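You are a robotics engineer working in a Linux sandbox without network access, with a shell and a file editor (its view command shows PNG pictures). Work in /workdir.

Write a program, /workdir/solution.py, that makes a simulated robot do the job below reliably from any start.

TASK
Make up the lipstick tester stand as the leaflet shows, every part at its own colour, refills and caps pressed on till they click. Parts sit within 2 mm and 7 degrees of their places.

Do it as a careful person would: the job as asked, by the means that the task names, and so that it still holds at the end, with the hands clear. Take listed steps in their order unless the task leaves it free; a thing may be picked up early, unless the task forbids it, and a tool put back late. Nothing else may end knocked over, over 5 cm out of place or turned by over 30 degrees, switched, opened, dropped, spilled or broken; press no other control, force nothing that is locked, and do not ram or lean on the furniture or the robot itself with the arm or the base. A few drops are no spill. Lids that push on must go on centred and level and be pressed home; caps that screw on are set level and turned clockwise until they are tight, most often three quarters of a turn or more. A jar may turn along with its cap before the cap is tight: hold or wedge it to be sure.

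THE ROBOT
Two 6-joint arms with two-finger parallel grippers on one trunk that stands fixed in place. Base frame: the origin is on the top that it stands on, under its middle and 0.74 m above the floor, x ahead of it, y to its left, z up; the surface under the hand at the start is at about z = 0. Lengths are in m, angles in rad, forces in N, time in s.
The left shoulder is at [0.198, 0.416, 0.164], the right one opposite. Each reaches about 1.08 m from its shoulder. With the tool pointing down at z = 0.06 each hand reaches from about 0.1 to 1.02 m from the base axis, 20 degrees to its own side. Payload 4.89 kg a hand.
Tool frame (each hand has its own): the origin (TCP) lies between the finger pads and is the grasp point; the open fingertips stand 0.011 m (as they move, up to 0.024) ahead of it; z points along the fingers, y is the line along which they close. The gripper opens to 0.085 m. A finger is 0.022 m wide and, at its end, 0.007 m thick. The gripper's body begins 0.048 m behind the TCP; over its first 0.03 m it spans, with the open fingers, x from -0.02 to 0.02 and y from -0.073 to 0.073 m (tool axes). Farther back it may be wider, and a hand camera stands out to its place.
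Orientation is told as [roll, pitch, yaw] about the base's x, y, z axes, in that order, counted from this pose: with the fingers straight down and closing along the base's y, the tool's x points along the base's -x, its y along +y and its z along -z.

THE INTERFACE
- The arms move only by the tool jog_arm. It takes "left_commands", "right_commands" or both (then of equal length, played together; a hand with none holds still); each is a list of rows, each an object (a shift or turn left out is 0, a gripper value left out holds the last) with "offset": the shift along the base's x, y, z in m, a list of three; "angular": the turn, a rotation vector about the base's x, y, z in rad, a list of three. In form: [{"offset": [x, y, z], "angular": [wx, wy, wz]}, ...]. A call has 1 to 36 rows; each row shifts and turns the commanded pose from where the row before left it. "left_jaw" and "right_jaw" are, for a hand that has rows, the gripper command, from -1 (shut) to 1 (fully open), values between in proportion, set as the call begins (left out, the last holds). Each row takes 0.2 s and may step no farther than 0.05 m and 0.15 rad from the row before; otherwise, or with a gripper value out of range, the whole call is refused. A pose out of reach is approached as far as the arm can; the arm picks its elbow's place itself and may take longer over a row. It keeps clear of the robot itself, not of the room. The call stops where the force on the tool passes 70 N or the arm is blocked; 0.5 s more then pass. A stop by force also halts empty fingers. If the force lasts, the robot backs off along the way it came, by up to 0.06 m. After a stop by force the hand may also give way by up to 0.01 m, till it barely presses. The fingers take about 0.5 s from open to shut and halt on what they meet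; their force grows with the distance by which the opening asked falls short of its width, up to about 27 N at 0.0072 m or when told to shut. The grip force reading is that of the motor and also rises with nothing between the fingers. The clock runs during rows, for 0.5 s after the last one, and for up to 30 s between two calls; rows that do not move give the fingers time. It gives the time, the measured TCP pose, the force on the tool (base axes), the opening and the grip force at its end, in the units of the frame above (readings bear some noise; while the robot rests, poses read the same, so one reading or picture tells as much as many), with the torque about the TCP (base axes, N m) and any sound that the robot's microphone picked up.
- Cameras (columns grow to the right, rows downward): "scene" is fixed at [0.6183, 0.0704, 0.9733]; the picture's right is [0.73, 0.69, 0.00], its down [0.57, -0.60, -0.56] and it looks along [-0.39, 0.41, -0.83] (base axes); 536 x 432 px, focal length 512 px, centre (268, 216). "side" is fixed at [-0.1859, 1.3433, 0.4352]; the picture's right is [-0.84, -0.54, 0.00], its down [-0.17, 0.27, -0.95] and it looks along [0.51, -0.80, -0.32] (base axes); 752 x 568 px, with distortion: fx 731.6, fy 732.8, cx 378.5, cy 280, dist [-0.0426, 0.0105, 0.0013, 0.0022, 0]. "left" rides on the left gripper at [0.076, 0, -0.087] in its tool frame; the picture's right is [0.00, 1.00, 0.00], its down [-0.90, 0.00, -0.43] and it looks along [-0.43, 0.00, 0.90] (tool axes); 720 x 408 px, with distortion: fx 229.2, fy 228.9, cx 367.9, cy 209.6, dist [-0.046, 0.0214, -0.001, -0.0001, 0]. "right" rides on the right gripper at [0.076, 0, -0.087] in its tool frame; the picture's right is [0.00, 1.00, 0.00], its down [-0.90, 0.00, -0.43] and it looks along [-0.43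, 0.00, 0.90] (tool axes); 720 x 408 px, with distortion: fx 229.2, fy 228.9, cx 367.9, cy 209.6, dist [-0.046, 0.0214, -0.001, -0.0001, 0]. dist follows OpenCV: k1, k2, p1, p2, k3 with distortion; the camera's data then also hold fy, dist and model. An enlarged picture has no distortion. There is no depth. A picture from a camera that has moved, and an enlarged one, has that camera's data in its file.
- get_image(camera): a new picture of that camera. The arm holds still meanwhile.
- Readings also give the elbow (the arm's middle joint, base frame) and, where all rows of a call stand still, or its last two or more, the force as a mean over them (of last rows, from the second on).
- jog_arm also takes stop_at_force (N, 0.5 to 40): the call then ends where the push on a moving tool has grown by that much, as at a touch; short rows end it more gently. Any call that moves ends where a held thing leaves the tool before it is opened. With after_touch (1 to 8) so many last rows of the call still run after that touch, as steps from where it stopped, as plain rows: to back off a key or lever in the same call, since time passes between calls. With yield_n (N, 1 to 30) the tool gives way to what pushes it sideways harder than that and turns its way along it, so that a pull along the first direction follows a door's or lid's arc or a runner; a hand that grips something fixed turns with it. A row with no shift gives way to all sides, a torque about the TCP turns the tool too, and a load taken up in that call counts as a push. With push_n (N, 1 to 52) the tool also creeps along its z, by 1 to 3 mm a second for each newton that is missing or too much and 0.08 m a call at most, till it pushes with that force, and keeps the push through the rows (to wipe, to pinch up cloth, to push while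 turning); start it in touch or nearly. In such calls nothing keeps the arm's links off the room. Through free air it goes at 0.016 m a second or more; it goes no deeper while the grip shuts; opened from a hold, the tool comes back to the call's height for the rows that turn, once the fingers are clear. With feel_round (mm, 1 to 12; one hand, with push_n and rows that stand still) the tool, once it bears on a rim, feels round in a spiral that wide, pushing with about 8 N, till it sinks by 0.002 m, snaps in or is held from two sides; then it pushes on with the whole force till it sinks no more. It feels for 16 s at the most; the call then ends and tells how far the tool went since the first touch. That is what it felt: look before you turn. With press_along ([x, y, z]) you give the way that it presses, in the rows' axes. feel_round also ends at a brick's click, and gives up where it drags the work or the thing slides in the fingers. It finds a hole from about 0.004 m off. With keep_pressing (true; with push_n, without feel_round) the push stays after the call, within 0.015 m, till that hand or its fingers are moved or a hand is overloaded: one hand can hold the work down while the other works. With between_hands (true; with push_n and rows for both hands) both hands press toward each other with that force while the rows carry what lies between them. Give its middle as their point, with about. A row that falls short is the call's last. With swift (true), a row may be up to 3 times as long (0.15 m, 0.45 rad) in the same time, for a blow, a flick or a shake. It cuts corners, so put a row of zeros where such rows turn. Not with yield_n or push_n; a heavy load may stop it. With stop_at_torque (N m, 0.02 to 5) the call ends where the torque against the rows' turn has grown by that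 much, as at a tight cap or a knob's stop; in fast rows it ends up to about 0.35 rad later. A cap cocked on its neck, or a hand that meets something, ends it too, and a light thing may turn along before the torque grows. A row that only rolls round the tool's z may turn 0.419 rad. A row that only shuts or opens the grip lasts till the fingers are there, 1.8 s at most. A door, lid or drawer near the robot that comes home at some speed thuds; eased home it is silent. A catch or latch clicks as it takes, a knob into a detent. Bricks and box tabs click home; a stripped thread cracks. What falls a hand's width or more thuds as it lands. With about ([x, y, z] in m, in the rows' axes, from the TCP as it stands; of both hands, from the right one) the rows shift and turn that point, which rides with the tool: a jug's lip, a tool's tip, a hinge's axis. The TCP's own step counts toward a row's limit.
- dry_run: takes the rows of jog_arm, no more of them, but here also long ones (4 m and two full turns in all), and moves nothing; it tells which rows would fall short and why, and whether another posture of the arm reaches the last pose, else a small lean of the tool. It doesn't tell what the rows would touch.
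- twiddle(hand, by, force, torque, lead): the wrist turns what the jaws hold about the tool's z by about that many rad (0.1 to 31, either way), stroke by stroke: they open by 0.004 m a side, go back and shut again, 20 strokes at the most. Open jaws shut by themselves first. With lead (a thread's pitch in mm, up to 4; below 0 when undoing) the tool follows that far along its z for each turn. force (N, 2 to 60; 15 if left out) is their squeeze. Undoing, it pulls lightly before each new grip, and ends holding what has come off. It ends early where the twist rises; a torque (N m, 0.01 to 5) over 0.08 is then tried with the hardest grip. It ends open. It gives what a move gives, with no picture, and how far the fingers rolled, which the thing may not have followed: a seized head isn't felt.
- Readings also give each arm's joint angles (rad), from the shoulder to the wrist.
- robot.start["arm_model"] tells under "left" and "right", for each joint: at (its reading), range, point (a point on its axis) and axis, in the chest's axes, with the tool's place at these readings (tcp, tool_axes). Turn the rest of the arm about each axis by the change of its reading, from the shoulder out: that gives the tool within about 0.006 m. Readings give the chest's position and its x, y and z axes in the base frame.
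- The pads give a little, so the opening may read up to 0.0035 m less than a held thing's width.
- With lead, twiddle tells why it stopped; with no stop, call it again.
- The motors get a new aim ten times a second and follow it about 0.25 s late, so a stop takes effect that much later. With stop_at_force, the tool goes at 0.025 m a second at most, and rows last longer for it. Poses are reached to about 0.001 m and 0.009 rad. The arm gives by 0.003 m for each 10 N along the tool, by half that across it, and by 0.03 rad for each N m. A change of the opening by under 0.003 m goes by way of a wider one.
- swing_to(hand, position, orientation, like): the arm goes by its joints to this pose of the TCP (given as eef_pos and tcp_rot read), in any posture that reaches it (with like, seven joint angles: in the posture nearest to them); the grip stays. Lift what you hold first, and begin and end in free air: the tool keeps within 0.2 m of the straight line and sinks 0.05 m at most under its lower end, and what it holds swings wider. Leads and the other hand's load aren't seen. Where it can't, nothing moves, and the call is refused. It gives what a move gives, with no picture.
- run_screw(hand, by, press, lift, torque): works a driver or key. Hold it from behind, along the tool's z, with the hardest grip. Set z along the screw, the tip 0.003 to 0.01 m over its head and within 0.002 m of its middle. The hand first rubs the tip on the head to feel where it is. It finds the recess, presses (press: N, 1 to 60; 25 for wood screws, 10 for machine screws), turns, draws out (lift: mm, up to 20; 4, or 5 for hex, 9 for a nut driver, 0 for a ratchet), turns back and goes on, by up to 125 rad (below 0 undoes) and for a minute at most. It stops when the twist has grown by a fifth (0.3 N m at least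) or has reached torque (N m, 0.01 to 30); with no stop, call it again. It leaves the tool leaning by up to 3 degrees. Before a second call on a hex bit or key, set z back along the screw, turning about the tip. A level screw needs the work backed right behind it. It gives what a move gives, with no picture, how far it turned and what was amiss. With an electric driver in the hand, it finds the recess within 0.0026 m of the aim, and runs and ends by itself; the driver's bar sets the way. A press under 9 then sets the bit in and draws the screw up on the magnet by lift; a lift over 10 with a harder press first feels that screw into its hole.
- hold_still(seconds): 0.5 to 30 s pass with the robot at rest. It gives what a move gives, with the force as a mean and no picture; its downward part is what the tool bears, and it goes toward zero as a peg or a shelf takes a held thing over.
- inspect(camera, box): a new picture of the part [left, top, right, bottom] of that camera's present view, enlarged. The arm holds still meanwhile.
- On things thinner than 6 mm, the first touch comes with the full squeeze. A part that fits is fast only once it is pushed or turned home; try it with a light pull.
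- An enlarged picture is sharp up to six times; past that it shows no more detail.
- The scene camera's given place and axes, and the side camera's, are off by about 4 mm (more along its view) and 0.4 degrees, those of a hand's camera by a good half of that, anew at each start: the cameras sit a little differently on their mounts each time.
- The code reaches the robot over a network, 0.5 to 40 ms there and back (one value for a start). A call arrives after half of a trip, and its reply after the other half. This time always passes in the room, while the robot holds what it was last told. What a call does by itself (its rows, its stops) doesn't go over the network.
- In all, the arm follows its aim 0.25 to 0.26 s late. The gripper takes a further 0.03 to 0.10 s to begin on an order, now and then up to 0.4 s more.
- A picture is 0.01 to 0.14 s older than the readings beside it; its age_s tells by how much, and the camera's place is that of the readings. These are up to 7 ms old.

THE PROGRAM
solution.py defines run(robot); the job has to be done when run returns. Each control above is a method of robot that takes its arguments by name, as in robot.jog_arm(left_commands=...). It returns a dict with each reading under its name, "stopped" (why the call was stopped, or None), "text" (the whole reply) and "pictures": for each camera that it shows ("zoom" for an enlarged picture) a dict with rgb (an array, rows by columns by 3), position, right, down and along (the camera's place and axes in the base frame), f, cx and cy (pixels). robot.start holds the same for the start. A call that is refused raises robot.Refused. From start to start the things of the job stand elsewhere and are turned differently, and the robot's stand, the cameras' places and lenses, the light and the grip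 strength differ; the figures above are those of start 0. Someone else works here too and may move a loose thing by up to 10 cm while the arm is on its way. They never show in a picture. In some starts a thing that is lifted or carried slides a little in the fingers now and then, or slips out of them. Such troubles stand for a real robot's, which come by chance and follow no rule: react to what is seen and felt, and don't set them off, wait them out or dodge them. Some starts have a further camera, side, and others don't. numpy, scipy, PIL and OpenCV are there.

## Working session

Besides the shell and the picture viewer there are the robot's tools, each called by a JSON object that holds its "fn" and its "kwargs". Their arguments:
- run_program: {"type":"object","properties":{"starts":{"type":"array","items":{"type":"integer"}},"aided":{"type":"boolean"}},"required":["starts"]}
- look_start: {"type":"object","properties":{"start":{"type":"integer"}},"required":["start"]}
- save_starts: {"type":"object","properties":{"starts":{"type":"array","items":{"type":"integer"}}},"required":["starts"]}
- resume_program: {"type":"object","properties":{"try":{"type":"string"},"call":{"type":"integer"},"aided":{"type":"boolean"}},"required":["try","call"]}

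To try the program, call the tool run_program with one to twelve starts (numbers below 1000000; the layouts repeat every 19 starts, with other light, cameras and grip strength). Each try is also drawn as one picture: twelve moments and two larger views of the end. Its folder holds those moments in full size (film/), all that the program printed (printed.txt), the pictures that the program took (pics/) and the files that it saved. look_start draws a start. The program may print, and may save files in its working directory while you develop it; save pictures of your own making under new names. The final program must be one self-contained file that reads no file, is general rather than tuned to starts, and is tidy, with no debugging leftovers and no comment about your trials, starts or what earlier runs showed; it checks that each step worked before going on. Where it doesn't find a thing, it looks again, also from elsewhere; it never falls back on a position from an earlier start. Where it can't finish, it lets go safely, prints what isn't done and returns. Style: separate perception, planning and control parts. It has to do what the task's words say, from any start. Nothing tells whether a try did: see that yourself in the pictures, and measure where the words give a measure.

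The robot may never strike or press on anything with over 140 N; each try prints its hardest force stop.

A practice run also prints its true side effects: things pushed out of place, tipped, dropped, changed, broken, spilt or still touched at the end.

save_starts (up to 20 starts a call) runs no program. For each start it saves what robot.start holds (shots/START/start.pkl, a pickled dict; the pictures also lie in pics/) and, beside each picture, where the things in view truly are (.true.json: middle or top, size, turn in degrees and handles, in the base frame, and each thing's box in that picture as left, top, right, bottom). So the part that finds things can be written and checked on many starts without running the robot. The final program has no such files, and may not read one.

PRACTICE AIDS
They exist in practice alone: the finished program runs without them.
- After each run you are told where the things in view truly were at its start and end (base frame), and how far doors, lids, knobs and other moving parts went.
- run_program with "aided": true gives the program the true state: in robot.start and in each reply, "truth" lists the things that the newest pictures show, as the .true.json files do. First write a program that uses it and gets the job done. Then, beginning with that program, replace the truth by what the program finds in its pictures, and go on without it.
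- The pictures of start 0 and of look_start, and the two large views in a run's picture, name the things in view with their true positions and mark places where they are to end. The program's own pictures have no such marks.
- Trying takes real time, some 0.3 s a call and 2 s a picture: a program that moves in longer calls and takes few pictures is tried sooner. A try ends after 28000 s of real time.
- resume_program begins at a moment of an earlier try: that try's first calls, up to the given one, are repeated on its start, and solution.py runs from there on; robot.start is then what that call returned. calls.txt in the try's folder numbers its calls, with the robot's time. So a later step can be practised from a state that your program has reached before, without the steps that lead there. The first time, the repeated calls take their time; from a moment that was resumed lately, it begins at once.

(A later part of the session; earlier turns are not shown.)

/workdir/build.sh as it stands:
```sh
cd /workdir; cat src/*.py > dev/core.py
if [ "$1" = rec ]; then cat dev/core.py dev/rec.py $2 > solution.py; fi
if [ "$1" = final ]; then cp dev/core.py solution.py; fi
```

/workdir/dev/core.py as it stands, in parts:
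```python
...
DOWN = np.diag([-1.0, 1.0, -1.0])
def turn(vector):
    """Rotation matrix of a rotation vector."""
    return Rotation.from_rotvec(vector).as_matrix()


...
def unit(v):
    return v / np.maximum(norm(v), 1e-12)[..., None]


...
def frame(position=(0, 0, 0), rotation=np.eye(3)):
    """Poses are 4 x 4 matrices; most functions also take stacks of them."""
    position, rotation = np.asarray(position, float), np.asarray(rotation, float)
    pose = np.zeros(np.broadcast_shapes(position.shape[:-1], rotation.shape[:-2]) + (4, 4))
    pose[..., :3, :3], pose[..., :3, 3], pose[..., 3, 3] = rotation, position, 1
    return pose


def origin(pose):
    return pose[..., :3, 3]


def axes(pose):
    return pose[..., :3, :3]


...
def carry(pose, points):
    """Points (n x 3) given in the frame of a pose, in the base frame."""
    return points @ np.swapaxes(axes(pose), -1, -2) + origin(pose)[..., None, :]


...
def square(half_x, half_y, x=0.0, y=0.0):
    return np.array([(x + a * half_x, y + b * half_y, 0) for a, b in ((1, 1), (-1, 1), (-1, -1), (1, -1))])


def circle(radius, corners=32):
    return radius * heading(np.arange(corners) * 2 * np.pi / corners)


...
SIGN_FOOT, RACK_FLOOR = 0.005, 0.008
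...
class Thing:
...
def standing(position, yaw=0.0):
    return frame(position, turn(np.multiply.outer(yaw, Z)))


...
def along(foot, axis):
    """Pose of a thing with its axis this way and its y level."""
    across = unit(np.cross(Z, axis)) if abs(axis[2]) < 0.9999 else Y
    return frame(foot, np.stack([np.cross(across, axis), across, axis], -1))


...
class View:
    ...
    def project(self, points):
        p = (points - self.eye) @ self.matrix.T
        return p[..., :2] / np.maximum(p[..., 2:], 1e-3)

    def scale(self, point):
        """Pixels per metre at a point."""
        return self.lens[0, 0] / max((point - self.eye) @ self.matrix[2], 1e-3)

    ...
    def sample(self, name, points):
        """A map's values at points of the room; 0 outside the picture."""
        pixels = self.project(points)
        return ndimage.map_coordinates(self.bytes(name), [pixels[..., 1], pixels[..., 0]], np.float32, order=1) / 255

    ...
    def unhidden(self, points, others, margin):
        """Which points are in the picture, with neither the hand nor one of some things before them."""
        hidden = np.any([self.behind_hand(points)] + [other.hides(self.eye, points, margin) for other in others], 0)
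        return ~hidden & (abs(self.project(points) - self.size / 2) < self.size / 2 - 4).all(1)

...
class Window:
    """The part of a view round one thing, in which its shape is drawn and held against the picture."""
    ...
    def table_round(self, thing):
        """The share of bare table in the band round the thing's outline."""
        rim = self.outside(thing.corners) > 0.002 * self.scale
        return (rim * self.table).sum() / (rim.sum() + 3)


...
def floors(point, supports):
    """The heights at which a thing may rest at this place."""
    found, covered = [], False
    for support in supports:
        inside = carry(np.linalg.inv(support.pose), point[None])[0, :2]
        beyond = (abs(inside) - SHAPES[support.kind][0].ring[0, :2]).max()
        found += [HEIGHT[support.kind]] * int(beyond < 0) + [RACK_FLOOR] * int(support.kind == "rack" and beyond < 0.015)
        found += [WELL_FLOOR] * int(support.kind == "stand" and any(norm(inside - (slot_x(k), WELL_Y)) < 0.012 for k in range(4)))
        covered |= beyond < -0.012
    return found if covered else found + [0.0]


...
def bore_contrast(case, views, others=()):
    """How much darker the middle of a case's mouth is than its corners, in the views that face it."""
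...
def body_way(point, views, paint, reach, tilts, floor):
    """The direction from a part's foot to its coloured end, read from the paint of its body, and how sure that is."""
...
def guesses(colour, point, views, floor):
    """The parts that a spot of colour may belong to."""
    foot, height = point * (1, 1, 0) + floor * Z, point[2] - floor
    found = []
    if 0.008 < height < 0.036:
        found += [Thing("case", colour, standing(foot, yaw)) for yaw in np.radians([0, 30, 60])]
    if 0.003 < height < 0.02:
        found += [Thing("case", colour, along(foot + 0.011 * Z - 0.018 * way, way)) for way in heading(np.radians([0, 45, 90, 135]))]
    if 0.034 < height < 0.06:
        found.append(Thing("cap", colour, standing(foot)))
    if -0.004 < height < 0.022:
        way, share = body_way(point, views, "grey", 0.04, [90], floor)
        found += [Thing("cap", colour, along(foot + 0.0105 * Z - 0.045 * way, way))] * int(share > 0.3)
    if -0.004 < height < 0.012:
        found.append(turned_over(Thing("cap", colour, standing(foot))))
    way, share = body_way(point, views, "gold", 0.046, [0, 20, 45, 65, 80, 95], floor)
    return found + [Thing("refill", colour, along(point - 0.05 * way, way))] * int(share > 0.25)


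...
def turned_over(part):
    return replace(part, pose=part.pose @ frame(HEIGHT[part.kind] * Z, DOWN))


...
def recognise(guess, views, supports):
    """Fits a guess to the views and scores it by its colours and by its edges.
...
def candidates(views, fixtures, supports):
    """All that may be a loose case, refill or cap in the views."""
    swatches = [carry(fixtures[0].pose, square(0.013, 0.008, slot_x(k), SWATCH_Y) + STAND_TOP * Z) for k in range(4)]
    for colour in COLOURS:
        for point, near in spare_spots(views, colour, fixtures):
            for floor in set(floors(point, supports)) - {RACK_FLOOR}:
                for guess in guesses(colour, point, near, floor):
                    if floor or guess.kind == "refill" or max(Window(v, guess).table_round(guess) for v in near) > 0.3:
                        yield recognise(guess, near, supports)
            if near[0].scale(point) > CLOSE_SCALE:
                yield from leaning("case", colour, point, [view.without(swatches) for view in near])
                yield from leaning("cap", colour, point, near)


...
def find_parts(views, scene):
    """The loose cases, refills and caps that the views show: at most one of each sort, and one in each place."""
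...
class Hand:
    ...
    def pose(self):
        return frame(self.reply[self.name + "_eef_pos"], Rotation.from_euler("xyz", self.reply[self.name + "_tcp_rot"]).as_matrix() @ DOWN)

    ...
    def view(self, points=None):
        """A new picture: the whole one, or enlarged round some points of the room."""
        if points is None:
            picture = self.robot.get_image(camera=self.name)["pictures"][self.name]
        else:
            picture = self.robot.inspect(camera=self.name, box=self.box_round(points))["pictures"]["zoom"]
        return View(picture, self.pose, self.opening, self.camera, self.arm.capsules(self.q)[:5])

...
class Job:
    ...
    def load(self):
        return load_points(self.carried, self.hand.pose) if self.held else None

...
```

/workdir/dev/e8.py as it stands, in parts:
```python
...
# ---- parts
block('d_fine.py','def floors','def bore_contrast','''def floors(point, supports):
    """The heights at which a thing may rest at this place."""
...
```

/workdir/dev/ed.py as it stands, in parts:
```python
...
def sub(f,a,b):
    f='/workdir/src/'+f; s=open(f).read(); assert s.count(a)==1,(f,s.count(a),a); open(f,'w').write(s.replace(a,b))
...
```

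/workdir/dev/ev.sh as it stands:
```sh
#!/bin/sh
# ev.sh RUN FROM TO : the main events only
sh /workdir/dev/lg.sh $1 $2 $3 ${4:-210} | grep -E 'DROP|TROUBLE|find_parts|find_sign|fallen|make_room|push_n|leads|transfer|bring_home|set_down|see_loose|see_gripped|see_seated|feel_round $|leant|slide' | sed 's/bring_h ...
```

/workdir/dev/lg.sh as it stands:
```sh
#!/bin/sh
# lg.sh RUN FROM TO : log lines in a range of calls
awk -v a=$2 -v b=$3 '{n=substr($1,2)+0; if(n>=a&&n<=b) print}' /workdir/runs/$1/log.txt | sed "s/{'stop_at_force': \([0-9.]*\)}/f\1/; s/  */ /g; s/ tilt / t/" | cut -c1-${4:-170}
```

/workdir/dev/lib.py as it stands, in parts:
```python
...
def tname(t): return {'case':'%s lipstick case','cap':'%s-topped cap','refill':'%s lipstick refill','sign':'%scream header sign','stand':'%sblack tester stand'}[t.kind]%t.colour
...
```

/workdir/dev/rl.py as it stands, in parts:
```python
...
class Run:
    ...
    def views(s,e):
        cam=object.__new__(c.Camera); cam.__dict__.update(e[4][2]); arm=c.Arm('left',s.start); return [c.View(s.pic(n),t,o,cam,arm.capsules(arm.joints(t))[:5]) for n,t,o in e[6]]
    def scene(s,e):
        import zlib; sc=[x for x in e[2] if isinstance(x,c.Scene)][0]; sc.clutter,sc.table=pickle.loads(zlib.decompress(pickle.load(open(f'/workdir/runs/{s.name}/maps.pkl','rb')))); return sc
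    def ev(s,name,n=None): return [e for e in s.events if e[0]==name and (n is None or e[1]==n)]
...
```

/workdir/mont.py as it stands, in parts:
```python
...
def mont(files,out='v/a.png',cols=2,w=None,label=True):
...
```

```bash
cd /workdir/dev; cat > /tmp/e.py <<'EOF'
import sys; sys.path.insert(0,'/workdir/dev')
from ed import *
sub('d_fine.py','''            for floor in set(floors(point, supports)) - {RACK_FLOOR}:
                for guess in guesses(colour, point, near, floor):
                    if floor or guess.kind == "refill" or max(Window(v, guess).table_round(guess) for v in near) > 0.3:
                        yield recognise(guess, near, supports)
''','''            heights = set(floors(point, supports)) - {RACK_FLOOR}
            for floor in heights:
                for guess in guesses(colour, point, near, floor):
                    if floor or max(Window(view, guess).table_round(guess) for view in near) > 0.3:
                        yield recognise(guess, near, supports)
            for floor in heights | {0.0}:
                way, share = body_way(point, near, "gold", 0.046, [0, 20, 45, 65, 80, 95], floor)
                if share > 0.25:
                    yield recognise(Thing("refill", colour, along(point - 0.05 * way, way)), near, supports)
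''')
sub('d_fine.py','''    way, share = body_way(point, views, "gold", 0.046, [0, 20, 45, 65, 80, 95], floor)
    return found + [Thing("refill", colour, along(point - 0.05 * way, way))] * int(share > 0.25)
''','''    return found
''')
sub('d_fine.py','"""The parts that a spot of colour may belong to."""','"""The cases and caps that a spot of colour may belong to."""')
EOF
cat ed.py; python /tmp/e.py; cd ..; sh build.sh; cd dev; cat > g12.py <<'EOF'
from rl import *
from core import *
# g12.py RUN CALL... : find_parts again on recorded views, against truth
R=Run(sys.argv[1])
for n in sys.argv[2:]:
    e=R.ev('find_parts',int(n))[0]; V=R.views(e); sc=R.scene(e); print(n,len(V),'views')
    for p in find_parts(V,sc):
        T=e[5].get(tname(p)); print('  ',p.name,'%.2f'%p.score,'t%.0f'%np.degrees(p.tilt),np.round(1e3*(p.middle-np.array(T['centre'])),1) if T else None)
EOF
OMP_NUM_THREADS=1 python g12.py 024_start112 187; sh ev.sh 024_start113 0 500 | cut -c1-200 | head -80
```

```text
import re
def sub(f,a,b):
    f='/workdir/src/'+f; s=open(f).read(); assert s.count(a)==1,(f,s.count(a),a); open(f,'w').write(s.replace(a,b))
def block(f,start,end,new):
    """Replaces from the text `start` up to (not including) the text `end` (None: end of file)."""
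    f='/workdir/src/'+f; s=open(f).read(); assert s.count(start)==1,(f,s.count(start),start); i=s.index(start); j=len(s) if end is None else s.index(end,i+1)
    open(f,'w').write(s[:i]+new+s[j:])
187 3 views
   pink refill 0.65 t0 [0.2 0.  0.5]
   pink cap 0.34 t63 [ -78.2 -458.2   23.4]
#31 30s find_sign sign 0.82 err (0.2 0.2 0.0) t0/0
#31 30s find_parts orange case 0.82 err (0.0 0.5 0.0) t0/0; pink case 0.79 err (-0.2 1.0 0.0) tilt 0/0; orange refill 0.72 err (-0.5 0.6 0.4) tilt 97/97; pink cap 0.70 err (-0.4 -0.0 0.0) tilt 0/0; re
#35 45s find_sign sign 0.75 err (0.4 1.6 0.0) t0/0
#35 45s find_parts orange case 0.82 err (0.0 0.5 0.0) t0/0; pink case 0.79 err (-0.2 1.0 0.0) tilt 0/0; orange refill 0.72 err (-0.5 0.6 0.4) tilt 97/97; pink cap 0.70 err (-0.4 -0.0 0.0) tilt 0/0; re
#41 71s >> [('case', 'red')]
#41 71s transfer c1.9 lean -20 doubt 0.0 direct True
#44 76s see_loose red case s0.95 d(0.8 -1.1 0.0) err (0.3 -0.3 0.0) t0/0
#49 82s see_gripped red case s0.78 d(0.2 -0.5 0.2) err (0.8 -1.5 0.2) t0/0
#62 107s see_seated 1 red case s0.92 d(-0.1 0.3 -0.0) err (-1.5 0.1 -0.0) t0/0
#62 107s >> [('case', 'orange')]
#62 107s transfer c1.1 lean -10 doubt 0.0 direct True
#65 111s see_loose orange case s0.92 d(-1.1 0.1 0.0) err (-1.1 0.5 0.0) t0/0
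#70 117s see_gripped orange case s0.77 d(-0.2 0.4 0.0) err (-1.3 0.3 0.0) t0/0
#78 130s feel_round 
#79 150s jog {'push_n': 8, 'feel_round': 5, 'press_along': [0, 0, -1]} (239.5 567.1 55.2) F (-0.1 0.1 9.6) w21.8 ['left_mean force', 'right_mean force', 'the left tool went since the first touch']
#84 154s see_seated 1 orange case s0.92 d(-0.4 -0.5 0.8) err (0.1 0.0 0.8) t0/0
#84 154s >> [('case', 'pink')]
#84 154s transfer c1.2 lean 0 doubt 0.0 direct True
#87 160s see_loose pink case s0.58 d(-0.5 -0.4 0.0) err (-0.6 0.5 0.0) t0/0
#92 166s see_gripped pink case s0.76 d(-0.1 0.5 -0.1) err (-0.7 1.0 -0.1) t0/0
#100 179s feel_round 
#101 182s jog {'push_n': 8, 'feel_round': 5, 'press_along': [0, 0, -1]} (282.6 571.8 54.8) F (0.0 -0.3 1.0) w22.2 STOP 3 it sank and bears again, or is held from two sides ['left_mean force', 'right_m
#106 187s see_seated 1 pink case s0.93 d(0.1 -0.2 -0.5) err (-0.5 -0.0 -0.5) t0/0
#106 187s >> [('case', 'purple')]
#106 187s transfer c0.9 lean 0 doubt 0.0 direct True
#109 195s see_loose purple case s0.80 d(0.8 -0.7 0.0) err (1.0 -0.1 0.0) t0/0
#114 201s see_gripped purple case s0.90 d(0.9 -0.0 0.0) err (1.0 0.1 0.0) t0/0
#122 215s feel_round 
#123 218s jog {'push_n': 8, 'feel_round': 5, 'press_along': [0, 0, -1]} (329.0 578.5 53.7) F (-0.2 -0.8 1.8) w21.9 STOP 3 it sank and bears again, or is held from two sides ['left_mean force', 'right_
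#128 223s see_seated 1 purple case s0.91 d(-0.1 0.5 -0.1) err (0.1 0.3 -0.1) t0/0
#128 223s >> [('refill', 'red')]
#128 223s transfer c1.3 lean -10 doubt 0.0 direct True
#131 230s see_loose red refill s0.89 d(-0.2 0.6 0.0) err (0.1 -0.4 0.5) t0/0
#136 237s see_gripped red refill s0.90 d(-0.2 -0.0 0.0) err (-0.2 -0.4 0.5) t0/0
#149 266s see_seated 1 red refill s0.87 d(0.1 -0.0 -1.0) err (-1.1 -0.1 -0.5) t0/0
#149 266s >> [('refill', 'orange')]
#149 266s transfer c6.5 lean 60 doubt 1.0 direct True
#152 272s see_loose orange refill s0.94 d(-0.0 -0.6 0.0) err (-0.5 0.0 0.4) t97/97
#157 278s see_gripped orange refill s0.87 d(-0.1 -0.7 0.2) err (0.1 -0.7 0.6) t97/97
#175 313s see_seated 1 orange refill s0.84 d(0.3 0.1 -2.5) err (-0.0 -0.2 -2.0) t0/0
#175 313s >> [('refill', 'pink')]
#209 363s find_parts pink cap 0.70 err (-0.6 -0.5 0.0) t0/0; purple cap 0.66 err (0.3 -0.2 0.0) tilt 0/0; orange cap 0.64 err (-0.2 0.8 0.0) tilt 0/0; red cap 0.61 err (0.3 0.7 0.0) tilt 0/0; pink ref
#215 386s see_seated 3 None
#215 386s leads (0.305 0.362) (0.023 -0.066) (0.561 0.553) (0.541 0.396) (0.542 0.608) (0.539 0.469) | true [([0.306, 0.361, 0.039], 0)]
#221 404s find_parts purple cap 0.35 err (-57.2 -388.1 17.9) t31/0; pink cap 0.33 err (31.5 -417.2 24.8) tilt 67/0
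#227 415s find_parts 
#227 415s find_parts pink cap 0.70 err (-0.6 -0.5 0.0) t0/0; purple cap 0.66 err (0.3 -0.2 0.0) tilt 0/0; orange cap 0.64 err (-0.2 0.8 0.0) tilt 0/0; red cap 0.61 err (0.3 0.7 0.0) tilt 0/0; pink ref
#227 415s transfer c3.2 lean 50 doubt 0.1 direct True
#230 424s see_loose pink refill s0.37 d(0.5 0.7 -0.2) err (-3.2 22.0 4.0) t77/0
#235 430s see_gripped pink refill s0.54 d(3.3 -20.0 12.1) err (-0.0 4.2 15.1) t65/1
#236 435s TROUBLE the part cannot go home in this hold
#236 435s set_down 
#243 445s >> [('refill', 'pink')]
#243 445s transfer c2.2 lean -20 doubt 0.0 direct True
#246 454s see_loose pink refill s0.26 d(-3.9 6.5 3.1) err (-5.0 9.7 19.3) t63/0
#246 454s transfer c1.9 lean -20 doubt 0.0 direct True
#248 456s see_loose pink refill s0.35 d(-0.3 -0.8 1.7) err (-5.2 8.9 21.0) t63/0
#253 462s see_gripped pink refill s0.50 d(-0.7 0.8 -0.0) err (-8.9 9.2 19.5) t63/6
#254 466s TROUBLE the part is not in the fingers
#254 466s >> [('refill', 'pink')]
#262 485s find_parts 
#262 485s leads (-0.009 0.487) (0.133 0.427) (0.228 0.137) (0.646 0.825) (0.248 -0.053) (0.170 0.701) | true [([0.314, 0.358, 0.039], 0)]
#268 504s find_parts 
#274 520s find_parts 
#280 539s find_parts orange cap 0.29 err (-154.2 -683.2 7.8) t77/0
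#315 596s find_parts pink cap 0.70 err (-0.6 -0.6 0.0) t0/0; red cap 0.63 err (0.0 0.5 0.0) tilt 0/0; purple cap 0.62 err (0.5 -0.1 0.0) tilt 0/0; orange cap 0.59 err (-0.3 0.7 0.0) tilt 0/0
#321 619s see_seated 3 None
#321 619s leads (0.541 0.397) (0.541 0.458) (0.781 0.466) (0.833 0.357) | true [([0.314, 0.358, 0.039], 0)]
#327 628s find_parts 
#327 628s find_parts pink cap 0.70 err (-0.6 -0.6 0.0) t0/0; red cap 0.63 err (0.0 0.5 0.0) tilt 0/0; purple cap 0.62 err (0.5 -0.1 0.0) tilt 0/0; orange cap 0.59 err (-0.3 0.7 0.0) tilt 0/0
#327 628s TROUBLE a part is not to be seen
#327 628s >> [('refill', 'purple')]
#361 682s find_parts pink cap 0.68 err (-0.3 -0.8 0.0) t0/0; red cap 0.62 err (0.3 0.7 0.0) tilt 0/0; purple cap 0.62 err (0.8 -0.0 0.0) tilt 0/0; orange cap 0.61 err (0.1 0.5 0.0) tilt 0/0; pink refi
#367 705s see_seated 3 None
#367 705s leads (0.304 0.406) (0.025 -0.066) (0.539 0.366) (0.540 0.529) | true [([0.304, 0.405, 0.039], 2)]
#373 724s find_parts pink cap 0.40 err (60.8 -441.2 16.3) t27/0; purple cap 0.33 err (-65.9 -416.2 25.9) tilt 72/0; purple refill 0.26 err (21.3 3.8 18.3) tilt 89/2
#379 736s find_parts 
#387 762s find_parts pink cap 0.33 err (298.3 -396.3 4.3) t66/0; purple cap 0.27 err (202.0 -439.5 6.1) tilt 66/0
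#387 762s find_parts pink cap 0.68 err (-0.3 -0.8 0.0) t0/0; red cap 0.62 err (0.3 0.7 0.0) tilt 0/0; purple cap 0.62 err (0.8 -0.0 0.0) tilt 0/0; orange cap 0.61 err (0.1 0.5 0.0) tilt 0/0; pink refi
#387 762s TROUBLE a part is not to be seen
```

```bash
cd /workdir/dev; OMP_NUM_THREADS=1 python g12.py 024_start113 31 221; sh ev.sh 024_start115 35 200 | cut -c1-230 | head -70
```

```text
31 15 views
   orange case 0.82 t0 [0.  0.5 0. ]
   pink case 0.79 t0 [-0.2  0.9  0. ]
   orange refill 0.72 t97 [-0.5  0.6  0.4]
   pink cap 0.70 t0 [-0.4 -0.   0. ]
   red refill 0.69 t0 [ 0.3 -1.1  0.5]
   red case 0.66 t0 [-0.4  0.8  0. ]
   purple cap 0.65 t0 [0.8 0.4 0. ]
   orange cap 0.64 t0 [-0.1  0.9  0. ]
   red cap 0.61 t0 [0.5 1.  0. ]
   purple case 0.59 t0 [0.3 0.6 0. ]
   purple refill 0.52 t2 [-0.  -0.1  0.8]
   pink refill 0.46 t4 [-1.1  0.5  1. ]
221 3 views
   purple refill 0.61 t1 [ 0.4 -0.7  0.6]
   pink cap 0.33 t67 [  31.5 -417.2   24.8]
#35 58s >> [('case', 'purple')]
#35 58s transfer c1.5 lean 30 doubt 0.0 direct True
#38 63s see_loose purple case s0.54 d(-1.6 -2.2 0.0) err (-0.7 -0.2 0.0) t0/0
#43 69s see_gripped purple case s0.63 d(0.6 0.4 -0.2) err (-0.1 -0.2 -0.2) t0/0
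#55 90s see_seated 1 purple case s0.66 d(-0.4 -0.4 1.5) err (-0.2 -0.1 1.5) t0/0
#55 90s >> [('case', 'pink')]
#55 90s transfer c2.1 lean 20 doubt 0.0 direct True
#58 95s see_loose pink case s0.70 d(-1.3 -2.7 0.0) err (-0.4 0.1 0.0) t0/0
#63 101s see_gripped pink case s0.70 d(0.3 0.6 0.1) err (-0.3 0.2 0.1) t0/0
#65 105s TROUBLE the part is not in the fingers
#65 105s >> [('case', 'pink')]
#73 119s find_parts orange case 0.80 err (-0.7 0.3 0.0) t0/0; red case 0.73 err (0.4 -0.1 0.0) tilt 0/0; red cap 0.69 err (-0.2 0.3 0.0) tilt 0/0; pink cap 0.68 err (-0.2 -0.2 0.0) tilt 0/0; purple cap 0.64 err
#73 119s leads (0.469 0.173) (0.598 0.388) (0.595 -0.205) (0.177 0.486) (0.349 0.486) (0.599 0.435) | true [([0.469, 0.173, 0.011], 90)]
#79 137s find_parts purple cap 0.69 err (-0.4 -0.1 0.0) t0/0; pink case 0.62 err (0.4 -0.0 0.0) tilt 90/90; pink cap 0.39 err (100.3 -160.0 21.0) tilt 89/0; orange cap 0.37 err (248.2 -92.8 44.2) tilt 31/0; red
#79 137s transfer c25.2 lean -100 doubt 1.0 direct False
#82 173s see_loose pink case s0.91 d(0.4 0.1 0.0) err (0.8 0.0 0.0) t90/90
#82 173s transfer c4.3 lean 60 doubt 0.3 direct True
#84 174s see_loose pink case s0.83 d(-0.6 -0.6 0.0) err (0.3 -0.5 0.0) t90/90
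#84 174s transfer c25.0 lean -100 doubt 1.0 direct False
#86 183s see_loose pink case s0.90 d(0.9 1.0 0.0) err (1.1 0.5 0.0) t90/90
#86 183s transfer c4.3 lean 60 doubt 0.3 direct True
#88 185s see_loose pink case s0.89 d(-0.6 -0.8 0.0) err (0.5 -0.3 0.0) t90/90
#88 185s TROUBLE the part does not hold still
#88 185s >> [('case', 'pink')]
#96 205s find_parts orange case 0.90 err (-1.0 0.7 0.0) t0/0; orange refill 0.82 err (-0.5 -0.6 0.5) tilt 0/0; red case 0.77 err (0.4 -0.1 0.0) tilt 0/0; purple cap 0.70 err (-0.5 -0.1 0.0) tilt 0/0; pink cap 0
#96 205s leads (0.469 0.173) (0.678 0.309) (0.463 0.487) (0.352 0.487) (0.101 0.097) (0.168 0.438) | true [([0.469, 0.173, 0.011], 90)]
#102 221s find_parts purple cap 0.70 err (-0.5 -0.4 0.0) t0/0; pink case 0.62 err (0.5 0.4 0.0) tilt 90/90; red cap 0.30 err (245.3 -294.5 29.9) tilt 72/0; orange cap 0.28 err (257.2 -75.1 32.0) tilt 73/0; pink
#102 221s transfer c24.7 lean 116 doubt 0.4 direct False
#104 251s see_loose pink case s0.80 d(-0.2 0.3 0.0) err (0.3 0.7 0.0) t90/90
#109 257s see_gripped pink case s0.65 d(-0.0 -0.0 -0.0) err (0.8 0.3 -0.0) t90/90
#110 259s set_down 
#117 271s >> [('case', 'pink')]
#117 271s transfer c3.7 lean 50 doubt 0.4 direct True
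#120 278s see_loose pink case s0.87 d(0.9 0.2 0.0) err (-0.1 0.2 0.0) t90/90
#120 278s transfer c4.8 lean 60 doubt 0.3 direct True
#123 286s see_loose pink case s0.90 d(0.4 -0.2 -0.0) err (0.2 -0.0 0.0) t90/90
#123 286s transfer c4.2 lean 50 doubt 0.4 direct True
#126 295s see_loose pink case s0.82 d(-0.4 0.3 0.0) err (-0.2 0.2 0.0) t90/90
#126 295s transfer c4.8 lean 60 doubt 0.3 direct True
#129 304s see_loose pink case s0.91 d(0.5 -0.4 -0.0) err (0.3 -0.2 0.0) t90/90
#129 304s TROUBLE the part does not hold still
#129 304s >> [('case', 'orange')]
#129 304s transfer c15.3 lean 50 doubt 3.6 direct True
#132 312s see_loose orange case s0.91 d(0.1 -0.5 0.0) err (-0.7 -0.2 0.0) t0/0
#137 318s see_gripped orange case s0.90 d(-0.2 -0.3 -0.1) err (0.1 -0.5 -0.1) t0/0
#154 344s see_seated 1 orange case s0.93 d(0.9 -0.2 0.6) err (-0.3 -0.7 0.6) t0/0
#154 344s >> [('case', 'red')]
#154 344s transfer c0.6 lean 0 doubt 0.0 direct True
#157 349s see_loose red case s0.73 d(0.7 -0.6 0.0) err (1.2 -0.8 0.0) t0/0
#162 355s see_gripped red case s0.73 d(0.9 -0.2 -0.2) err (2.0 0.1 -0.2) t0/0
#170 369s feel_round 
#171 376s jog {'push_n': 8, 'feel_round': 5, 'press_along': [0, 0, -1]} (237.0 186.6 56.8) F (-0.8 0.1 1.4) w22.1 STOP 3 it sank and bears again, or is held from two sides ['left_mean force', 'right_mean force'
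#176 381s see_seated 1 red case s0.95 d(0.0 -0.2 1.3) err (-0.7 -0.1 1.3) t0/0
#176 381s >> [('case', 'pink')]
#184 399s find_parts pink cap 0.66 err (-0.6 -0.8 0.0) t0/0; orange cap 0.64 err (-0.4 -0.4 0.0) tilt 0/0; red cap 0.60 err (-0.6 -0.4 0.0) tilt 0/0; purple cap 0.59 err (-0.6 -1.1 0.0) tilt 0/0; pink case 0.32
#184 399s leads (0.411 0.348) (0.413 0.492) (0.175 0.465) (0.131 0.321) (0.087 0.312) (0.483 0.489) | true [([0.411, 0.348, 0.011], 90)]
#190 414s find_parts pink cap 0.78 err (0.1 -1.1 0.0) t0/0; pink case 0.65 err (-0.0 0.3 0.0) tilt 90/90
#190 414s transfer c5.2 lean 50 doubt 0.4 direct True
#193 426s see_loose pink case s0.86 d(0.1 0.0 0.0) err (0.0 0.3 0.0) t90/90
#193 426s transfer c9.4 lean 52 doubt 1.2 direct True
#196 436s see_loose pink case s0.85 d(0.0 -0.8 0.0) err (0.1 -0.4 0.0) t90/90
#196 436s transfer c5.4 lean 50 doubt 0.4 direct True
#199 446s see_loose pink case s0.83 d(-0.3 0.6 0.0) err (-0.2 0.2 0.0) t90/90
#199 446s transfer c9.4 lean 52 doubt 1.2 direct True
```

```bash
cd /workdir/dev; cat > g13.py <<'EOF'
from rl import *
from core import *
R=Run(sys.argv[1]); ims=[]
for n in sys.argv[2:]:
    e=R.ev('see_loose',int(n))[0]; v=R.view(e); part=e[2][0]; seen=e[3]; T=e[5].get(tname(part))
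    if n==sys.argv[2]: print(T)
    print(n,'in axis',part.pose[:3,2].round(2),'out',seen.pose[:3,2].round(2),'facing %.2f'%(unit(v.eye-seen.middle)@seen.pose[:3,2]),'bore %.2f other %.2f'%(bore_contrast(seen,[v]),bore_contrast(turned_over(seen),[v])))
    p=np.int32(v.project(seen.middle)); h=int(0.035*v.scale(seen.middle)); x,y=np.clip(p-h,0,None); ims.append(cv2.resize(v.rgb[y:y+2*h,x:x+2*h,::-1],(260,260)))
mont(ims,'/workdir/v/a.png',4,w=260)
EOF
python g13.py 024_start115 82 84 86 104 120 123 193 196
```

```text
{'name': 'pink lipstick case', 'centre': [0.469, 0.173, 0.011], 'size': [0.022, 0.022, 0.036], 'yaw': -40.0, 'tilt': 90, 'foot_top_z': [0.0, 0.022]}
82 in axis [0.63 0.78 0.  ] out [-0.65 -0.76  0.  ] facing 0.58 bore 0.13 other 0.13
84 in axis [-0.65 -0.76  0.  ] out [0.65 0.76 0.  ] facing -0.83 bore 0.13 other -0.08
86 in axis [0.65 0.76 0.  ] out [-0.65 -0.76  0.  ] facing 0.57 bore 0.13 other 0.13
104 in axis [0.65 0.76 0.  ] out [0.65 0.76 0.  ] facing 0.04 bore 0.13 other 0.13
120 in axis [0.5  0.87 0.  ] out [-0.5  -0.86 -0.  ] facing -0.91 bore 0.13 other 0.08
123 in axis [-0.5  -0.86 -0.  ] out [0.5  0.87 0.  ] facing -0.83 bore 0.13 other -0.13
193 in axis [0.49 0.87 0.  ] out [-0.51 -0.86  0.  ] facing -0.91 bore 0.13 other 0.10
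196 in axis [-0.51 -0.86  0.  ] out [0.5  0.87 0.  ] facing -0.89 bore 0.13 other -0.18
```

View /workdir/v/a.png

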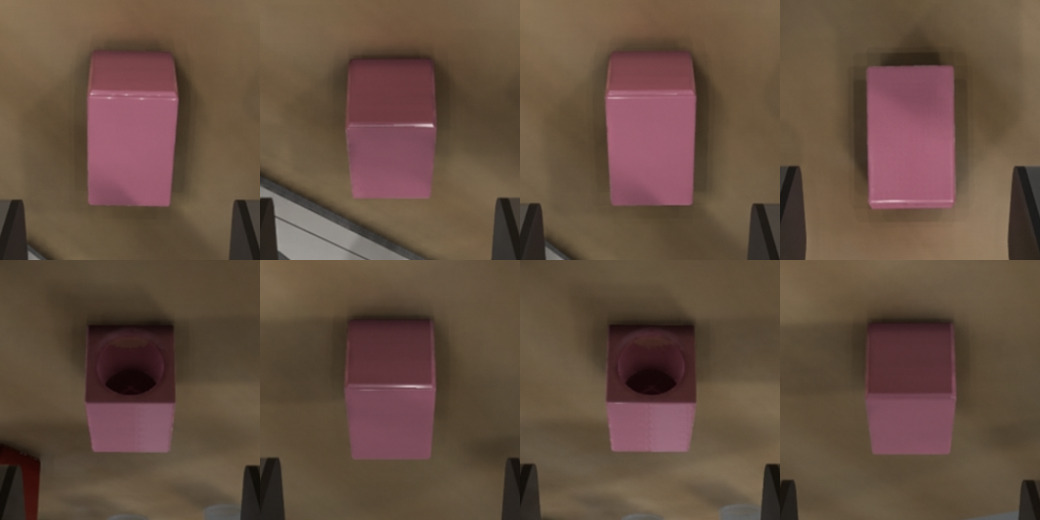

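```bash
cd /workdir/dev; ls ../runs | tr '\n' ' '; grep -n "light" ../src/c_see.py | head; cat > g14.py <<'EOF'
from rl import *
from core import *
import os
# faces of cases in close views: patches for a study of the bore measure
out=[]
G=np.stack(np.meshgrid(np.linspace(-.011,.011,23),np.linspace(-.011,.011,23)),-1).reshape(-1,2)
for name in sorted(os.listdir('/workdir/runs')):
    if not os.path.exists(f'/workdir/runs/{name}/rec.pkl') or int(name[:3])<8: continue
    try: R=Run(name)
    except Exception as x: print(name,x); continue
    for e in R.ev('see_loose'):
        part,seen=e[2][0],e[3]
        if part.kind!='case' or not seen or seen.score<0.6: continue
        try: v=R.view(e)
        except Exception as x: continue
        T=e[5].get(tname(part)) or {}
        faces={'mouth':frame((0,0,.0355)),'foot':frame((0,0,.0005),DOWN)}
        for k in range(4): faces['side%d'%k]=standing((0,0,.018),k*np.pi/2)@frame((0.011,0,0),turn(np.pi/2*Y))
        for f,P in faces.items():
            P=seen.pose@P; pts=carry(P,np.c_[G,0*G[:,0]]); facing=unit(v.eye-origin(P))@P[:3,2]
            if facing>0.3 and v.unhidden(pts,(),0.001).all():
                out.append((name,e[1],part.colour,f,facing,T.get('tilt'),v.sample('light',pts).reshape(23,23),axes(P).T@unit(v.eye-origin(P))))
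pickle.dump(out,open('/tmp/faces.pkl','wb')); print(len(out))
EOF
OMP_NUM_THREADS=1 timeout 550 python g14.py
```

```text
002_start0 003_start0 005_start0 006_start0 007_start0 008_start0 009_start0 009_start1 009_start2 009_start3 009_start4 009_start5 009_start6 009_start7 009_start8 009_start9 010_start10 010_start11 010_start12 010_start13 010_start14 010_start15 010_start16 010_start17 010_start18 010_start7 011_start11 011_start2 011_start9 012_start0 012_start1 012_start10 012_start11 012_start12 012_start3 012_start4 012_start5 012_start6 012_start7 012_start8 012_start9 013_start0 013_start1 013_start12 013_start6 013_start7 015_start21 015_start22 015_start28 016_start21 016_start22 016_start28 016_start7 017_start7 018_start6 019_start6 020_start10 020_start11 020_start15 020_start16 020_start2 020_start3 021_start11 022_start11 023_start11 024_start110 024_start111 024_start112 024_start113 024_start114 024_start115 024_start116 024_start117 112:        """For each pixel: how clear of the hand it is, how light, and how like each paint."""
120:        hue, strength, light = np.degrees(np.arctan2(b - g, r - g)), np.hypot(b - g, r - g) / total, total / 3
129:        yield "light", light / 2
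131:        yield "table", band(hue, -68, -42, 3) * band(strength, 0.075, 0.15, 0.012) * ramp(light, 0.25, 0.35)
133:        yield "pale", ramp(strength, 0.08, 0.06) * ramp(light, 0.5, 0.7)
134:        yield "brown", band(hue, -44, -12, 3) * band(strength, 0.055, 0.18, 0.015) * ramp(light, 0.75, 0.6)
141:        view.maps = {name: values if name == "light" else values * mask for name, values in self.maps.items()}
346
```

```bash
cd /workdir/dev; cat > g15.py <<'EOF'
import pickle,numpy as np,cv2
D=pickle.load(open('/tmp/faces.pkl','rb'))
G=np.stack(np.meshgrid(np.linspace(-.011,.011,23),np.linspace(-.011,.011,23)),-1); r=np.hypot(G[...,0],G[...,1])
corner=(abs(G).min(-1)>0.0075)&(abs(G).max(-1)<0.0095)
def old(p): return 1-np.median(p[(r>0.003)&(r<0.004)])/max(np.median(p[corner]),.025)
def m1(p): return 1-np.percentile(p[r<0.0066],15)/max(np.median(p[corner]),.025)
def m2(p): return 1-np.percentile(p[r<0.0066],15)/max(np.percentile(p[r<0.0091],85),.025)
def m3(p): return 1-np.percentile(p[r<0.0066],15)/max(np.percentile(p[corner],40),.025)
for m in (old,m1,m2,m3):
    print(m.__name__)
    for lab,sel in (('mouth up',lambda d:d[3]=='mouth' and d[5] is not None and d[5]<10),('sides',lambda d:d[3].startswith('side'))):
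        x=np.array([m(d[6]) for d in D if sel(d)]); print('  ',lab,len(x),np.percentile(x,[0,2,10,50,90,98,100]).round(2))
L=[d for d in D if d[3] in('mouth','foot') and (d[5] is None or d[5]>=10)]
for d in L: print(d[0],d[1],d[2],d[3],'%.2f'%d[4],d[5],[round(float(m(d[6])),2) for m in (old,m1,m2,m3)],'%.3f'%np.median(d[6][corner]))
im=[cv2.resize(np.uint8(np.clip(d[6]/np.percentile(d[6],95)*220,0,255)),(69,69),interpolation=0) for d in L]
while len(im)%12: im.append(0*im[0])
cv2.imwrite('/workdir/v/a.png',np.vstack([np.hstack(im[i:i+12]) for i in range(0,len(im),12)]))
EOF
python g15.py
```

```text
old
   mouth up 118 [0.42 0.44 0.56 0.68 0.76 0.85 0.87]
   sides 166 [-0.19 -0.05 -0.03  0.    0.03  0.07  0.09]
m1
   mouth up 118 [0.55 0.6  0.67 0.8  0.9  0.93 0.94]
   sides 166 [-0.03 -0.02 -0.01  0.02  0.08  0.21  0.3 ]
m2
   mouth up 118 [0.36 0.42 0.53 0.73 0.85 0.89 0.91]
   sides 166 [0.01 0.01 0.02 0.06 0.13 0.3  0.45]
m3
   mouth up 118 [0.54 0.59 0.67 0.79 0.89 0.93 0.94]
   sides 166 [-0.07 -0.05 -0.03  0.01  0.05  0.09  0.13]
012_start7 103 orange foot 0.31 90 [0.44, 0.51, 0.46, 0.45] 0.283
012_start7 119 orange foot 0.33 90 [0.38, 0.56, 0.59, 0.54] 0.333
012_start7 135 orange foot 0.33 90 [0.4, 0.59, 0.6, 0.57] 0.375
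012_start7 151 orange foot 0.32 90 [0.39, 0.59, 0.58, 0.57] 0.335
013_start7 75 red mouth 0.80 90 [0.18, 0.31, 0.41, 0.2] 0.234
015_start21 119 red mouth 0.88 90 [-0.08, 0.05, 0.15, 0.04] 0.243
015_start21 139 red mouth 0.88 90 [0.56, 0.73, 0.72, 0.63] 0.120
015_start22 194 orange mouth 0.89 90 [0.39, 0.51, 0.5, 0.44] 0.276
015_start22 221 orange mouth 0.89 90 [-0.07, -0.03, 0.07, -0.13] 0.263
015_start22 383 pink mouth 0.88 90 [0.6, 0.84, 0.84, 0.83] 0.465
015_start22 385 pink mouth 0.90 90 [0.56, 0.83, 0.84, 0.83] 0.402
015_start28 203 purple foot 0.31 90 [0.45, 0.53, 0.47, 0.49] 0.218
015_start28 220 purple mouth 0.60 90 [-0.17, -0.09, 0.11, -0.33] 0.112
015_start28 236 purple mouth 0.69 180 [-0.0, 0.01, 0.03, -0.0] 0.278
016_start21 60 red foot 0.61 90 [0.17, 0.41, 0.5, 0.35] 0.191
016_start21 62 red mouth 0.38 90 [0.39, 0.56, 0.6, 0.56] 0.244
016_start21 64 red mouth 0.61 90 [0.18, 0.44, 0.52, 0.39] 0.186
016_start21 109 orange mouth 0.88 90 [0.68, 0.84, 0.8, 0.83] 0.265
016_start22 126 pink mouth 0.89 90 [0.32, 0.36, 0.35, 0.29] 0.385
016_start22 183 orange mouth 0.80 45 [0.75, 0.87, 0.84, 0.87] 0.393
016_start22 255 red mouth 0.89 90 [0.73, 0.84, 0.79, 0.84] 0.153
016_start22 303 red foot 0.89 90 [-0.09, -0.07, 0.06, -0.22] 0.145
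016_start22 305 red foot 0.32 90 [-0.02, 0.01, 0.08, -0.01] 0.178
016_start22 323 red mouth 0.89 90 [0.5, 0.76, 0.77, 0.7] 0.149
016_start28 204 red mouth 0.72 90 [0.73, 0.84, 0.83, 0.84] 0.238
016_start7 94 orange mouth 0.90 49 [0.74, 0.8, 0.71, 0.77] 0.484
016_start7 126 orange mouth 0.89 45 [0.79, 0.86, 0.77, 0.84] 0.476
016_start7 299 pink mouth 0.89 90 [0.43, 0.76, 0.77, 0.7] 0.313
024_start114 104 orange mouth 0.65 90 [0.18, 0.43, 0.49, 0.32] 0.228
024_start115 82 pink mouth 0.51 90 [0.08, 0.1, 0.07, -0.06] 0.520
024_start115 84 pink foot 0.79 90 [-0.04, -0.02, 0.04, -0.1] 0.392
024_start115 86 pink mouth 0.50 90 [0.09, 0.1, 0.07, -0.06] 0.513
024_start115 88 pink foot 0.79 90 [-0.04, -0.02, 0.04, -0.07] 0.370
024_start115 120 pink foot 0.89 90 [0.14, 0.65, 0.69, 0.54] 0.202
024_start115 123 pink foot 0.80 90 [-0.09, -0.06, 0.09, -0.21] 0.313
024_start115 126 pink foot 0.89 90 [0.15, 0.65, 0.7, 0.55] 0.204
024_start115 129 pink foot 0.80 90 [-0.09, -0.06, 0.09, -0.17] 0.299
024_start115 193 pink foot 0.89 90 [0.13, 0.63, 0.69, 0.53] 0.225
024_start115 196 pink foot 0.86 90 [-0.12, -0.09, 0.03, -0.19] 0.305
024_start115 199 pink foot 0.89 90 [0.12, 0.65, 0.7, 0.55] 0.197
024_start115 202 pink foot 0.86 90 [-0.13, -0.11, 0.03, -0.2] 0.286
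024_start115 218 pink foot 0.89 90 [0.12, 0.63, 0.69, 0.54] 0.215
024_start115 221 pink foot 0.87 90 [-0.13, -0.11, 0.03, -0.22] 0.303
024_start115 224 pink foot 0.89 90 [0.13, 0.64, 0.69, 0.54] 0.208
024_start115 227 pink foot 0.87 90 [-0.1, -0.08, 0.02, -0.14] 0.283
024_start115 243 pink foot 0.89 90 [0.13, 0.64, 0.69, 0.53] 0.216
024_start115 246 pink foot 0.87 90 [-0.08, -0.06, 0.03, -0.12] 0.265
024_start115 249 pink foot 0.89 90 [0.13, 0.65, 0.7, 0.55] 0.187
024_start115 252 pink foot 0.87 90 [-0.08, -0.07, 0.04, -0.14] 0.320
024_start115 268 pink foot 0.89 90 [0.15, 0.65, 0.7, 0.56] 0.187
024_start115 271 pink foot 0.87 90 [-0.11, -0.09, 0.03, -0.2] 0.274
024_start115 274 pink foot 0.89 90 [0.14, 0.64, 0.7, 0.55] 0.221
024_start115 277 pink foot 0.87 90 [-0.09, -0.08, 0.03, -0.16] 0.274
024_start115 293 pink foot 0.89 90 [0.12, 0.64, 0.69, 0.54] 0.210
024_start115 296 pink foot 0.87 90 [-0.08, -0.05, 0.04, -0.11] 0.314
024_start115 299 pink foot 0.89 90 [0.15, 0.65, 0.7, 0.54] 0.197
024_start115 302 pink foot 0.87 90 [-0.08, -0.06, 0.03, -0.1] 0.299
024_start115 318 pink foot 0.89 90 [0.13, 0.64, 0.69, 0.54] 0.203
024_start115 321 pink foot 0.87 90 [-0.08, -0.07, 0.02, -0.14] 0.315
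024_start115 324 pink foot 0.89 90 [0.14, 0.64, 0.69, 0.55] 0.200
024_start115 327 pink foot 0.87 90 [-0.1, -0.08, 0.05, -0.17] 0.299
```

View /workdir/v/a.png

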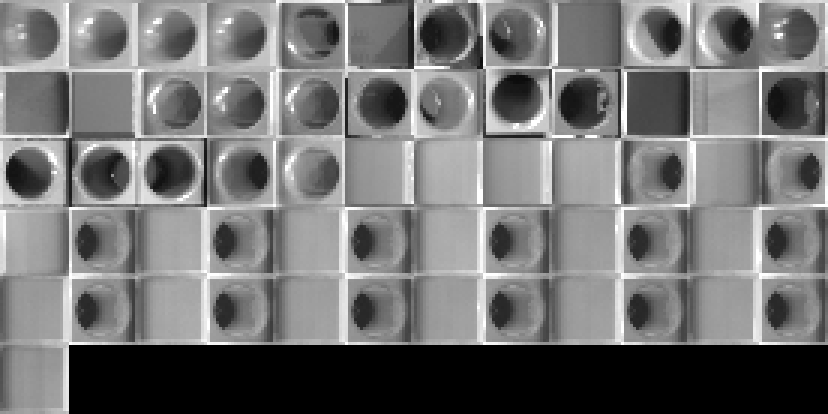

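```bash
cd /workdir/dev; cat > g16.py <<'EOF'
import pickle,numpy as np,cv2
from scipy import ndimage
from core import circle,square
D=pickle.load(open('/tmp/faces.pkl','rb'))
L=[d for d in D if d[3] in('mouth','foot') and (d[5] is None or d[5]>=10)]
bore=[1,1,1,1,1,0,1,1,0,1,1,1, 0,0,1,1,1,1,1,1,1,0,0,1, 1,1,1,1,1,0,0,0,0,1,0,1]+[0,1]*12+[0]
def S(p,pts): return ndimage.map_coordinates(p,[pts[:,1]*1000+11,pts[:,0]*1000+11],order=1)
inner=np.r_[circle(0.003,8),circle(0.006,12)]
for nm,rim,q in (('corners',square(.0085,.0085),50),('ring',circle(.0088,12),50),('ring70',circle(.0088,12),70),('ring+c',np.r_[circle(.0088,12),square(.0085,.0085)],60),('ring+c75',np.r_[circle(.0088,12),square(.0085,.0085)],75)):
    m=lambda p:1-np.percentile(S(p,inner),15)/max(np.percentile(S(p,rim),q),.025)
    print(nm)
    for lab,x in (('up',[d for d in D if d[3]=='mouth' and d[5] is not None and d[5]<10]),('lying bore',[d for d,b in zip(L,bore) if b]),('closed',[d for d,b in zip(L,bore) if not b]),('sides',[d for d in D if d[3].startswith('side')])):
        print('  %-11s'%lab,len(x),np.percentile([m(d[6]) for d in x],[0,2,10,50,90,98,100]).round(2))
EOF
python g16.py
```

```text
corners
  up          118 [0.55 0.59 0.66 0.79 0.88 0.92 0.94]
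  lying bore  37 [0.25 0.32 0.39 0.63 0.84 0.86 0.86]
  closed      24 [-0.14 -0.14 -0.13 -0.08  0.03  0.13  0.14]
  sides       166 [-0.03 -0.02 -0.01  0.02  0.08  0.17  0.3 ]
ring
  up          118 [0.4  0.48 0.55 0.73 0.85 0.89 0.92]
  lying bore  37 [0.18 0.27 0.4  0.67 0.81 0.83 0.83]
  closed      24 [-0.01 -0.    0.    0.01  0.04  0.07  0.07]
  sides       166 [-0.01 -0.01  0.    0.02  0.07  0.21  0.4 ]
ring70
  up          118 [0.51 0.56 0.62 0.77 0.87 0.91 0.92]
  lying bore  37 [0.26 0.32 0.46 0.68 0.84 0.86 0.86]
  closed      24 [0.01 0.01 0.01 0.02 0.08 0.1  0.11]
  sides       166 [-0.    0.    0.01  0.05  0.11  0.27  0.45]
ring+c
  up          118 [0.53 0.57 0.63 0.78 0.87 0.92 0.93]
  lying bore  37 [0.25 0.32 0.43 0.67 0.84 0.85 0.86]
  closed      24 [-0.   -0.    0.    0.02  0.06  0.08  0.09]
  sides       166 [-0.01 -0.01  0.01  0.04  0.09  0.26  0.44]
ring+c75
  up          118 [0.57 0.59 0.65 0.78 0.88 0.92 0.94]
  lying bore  37 [0.35 0.36 0.47 0.69 0.84 0.86 0.87]
  closed      24 [0.01 0.01 0.02 0.04 0.11 0.17 0.17]
  sides       166 [-0.01  0.01  0.02  0.06  0.13  0.27  0.46]
```

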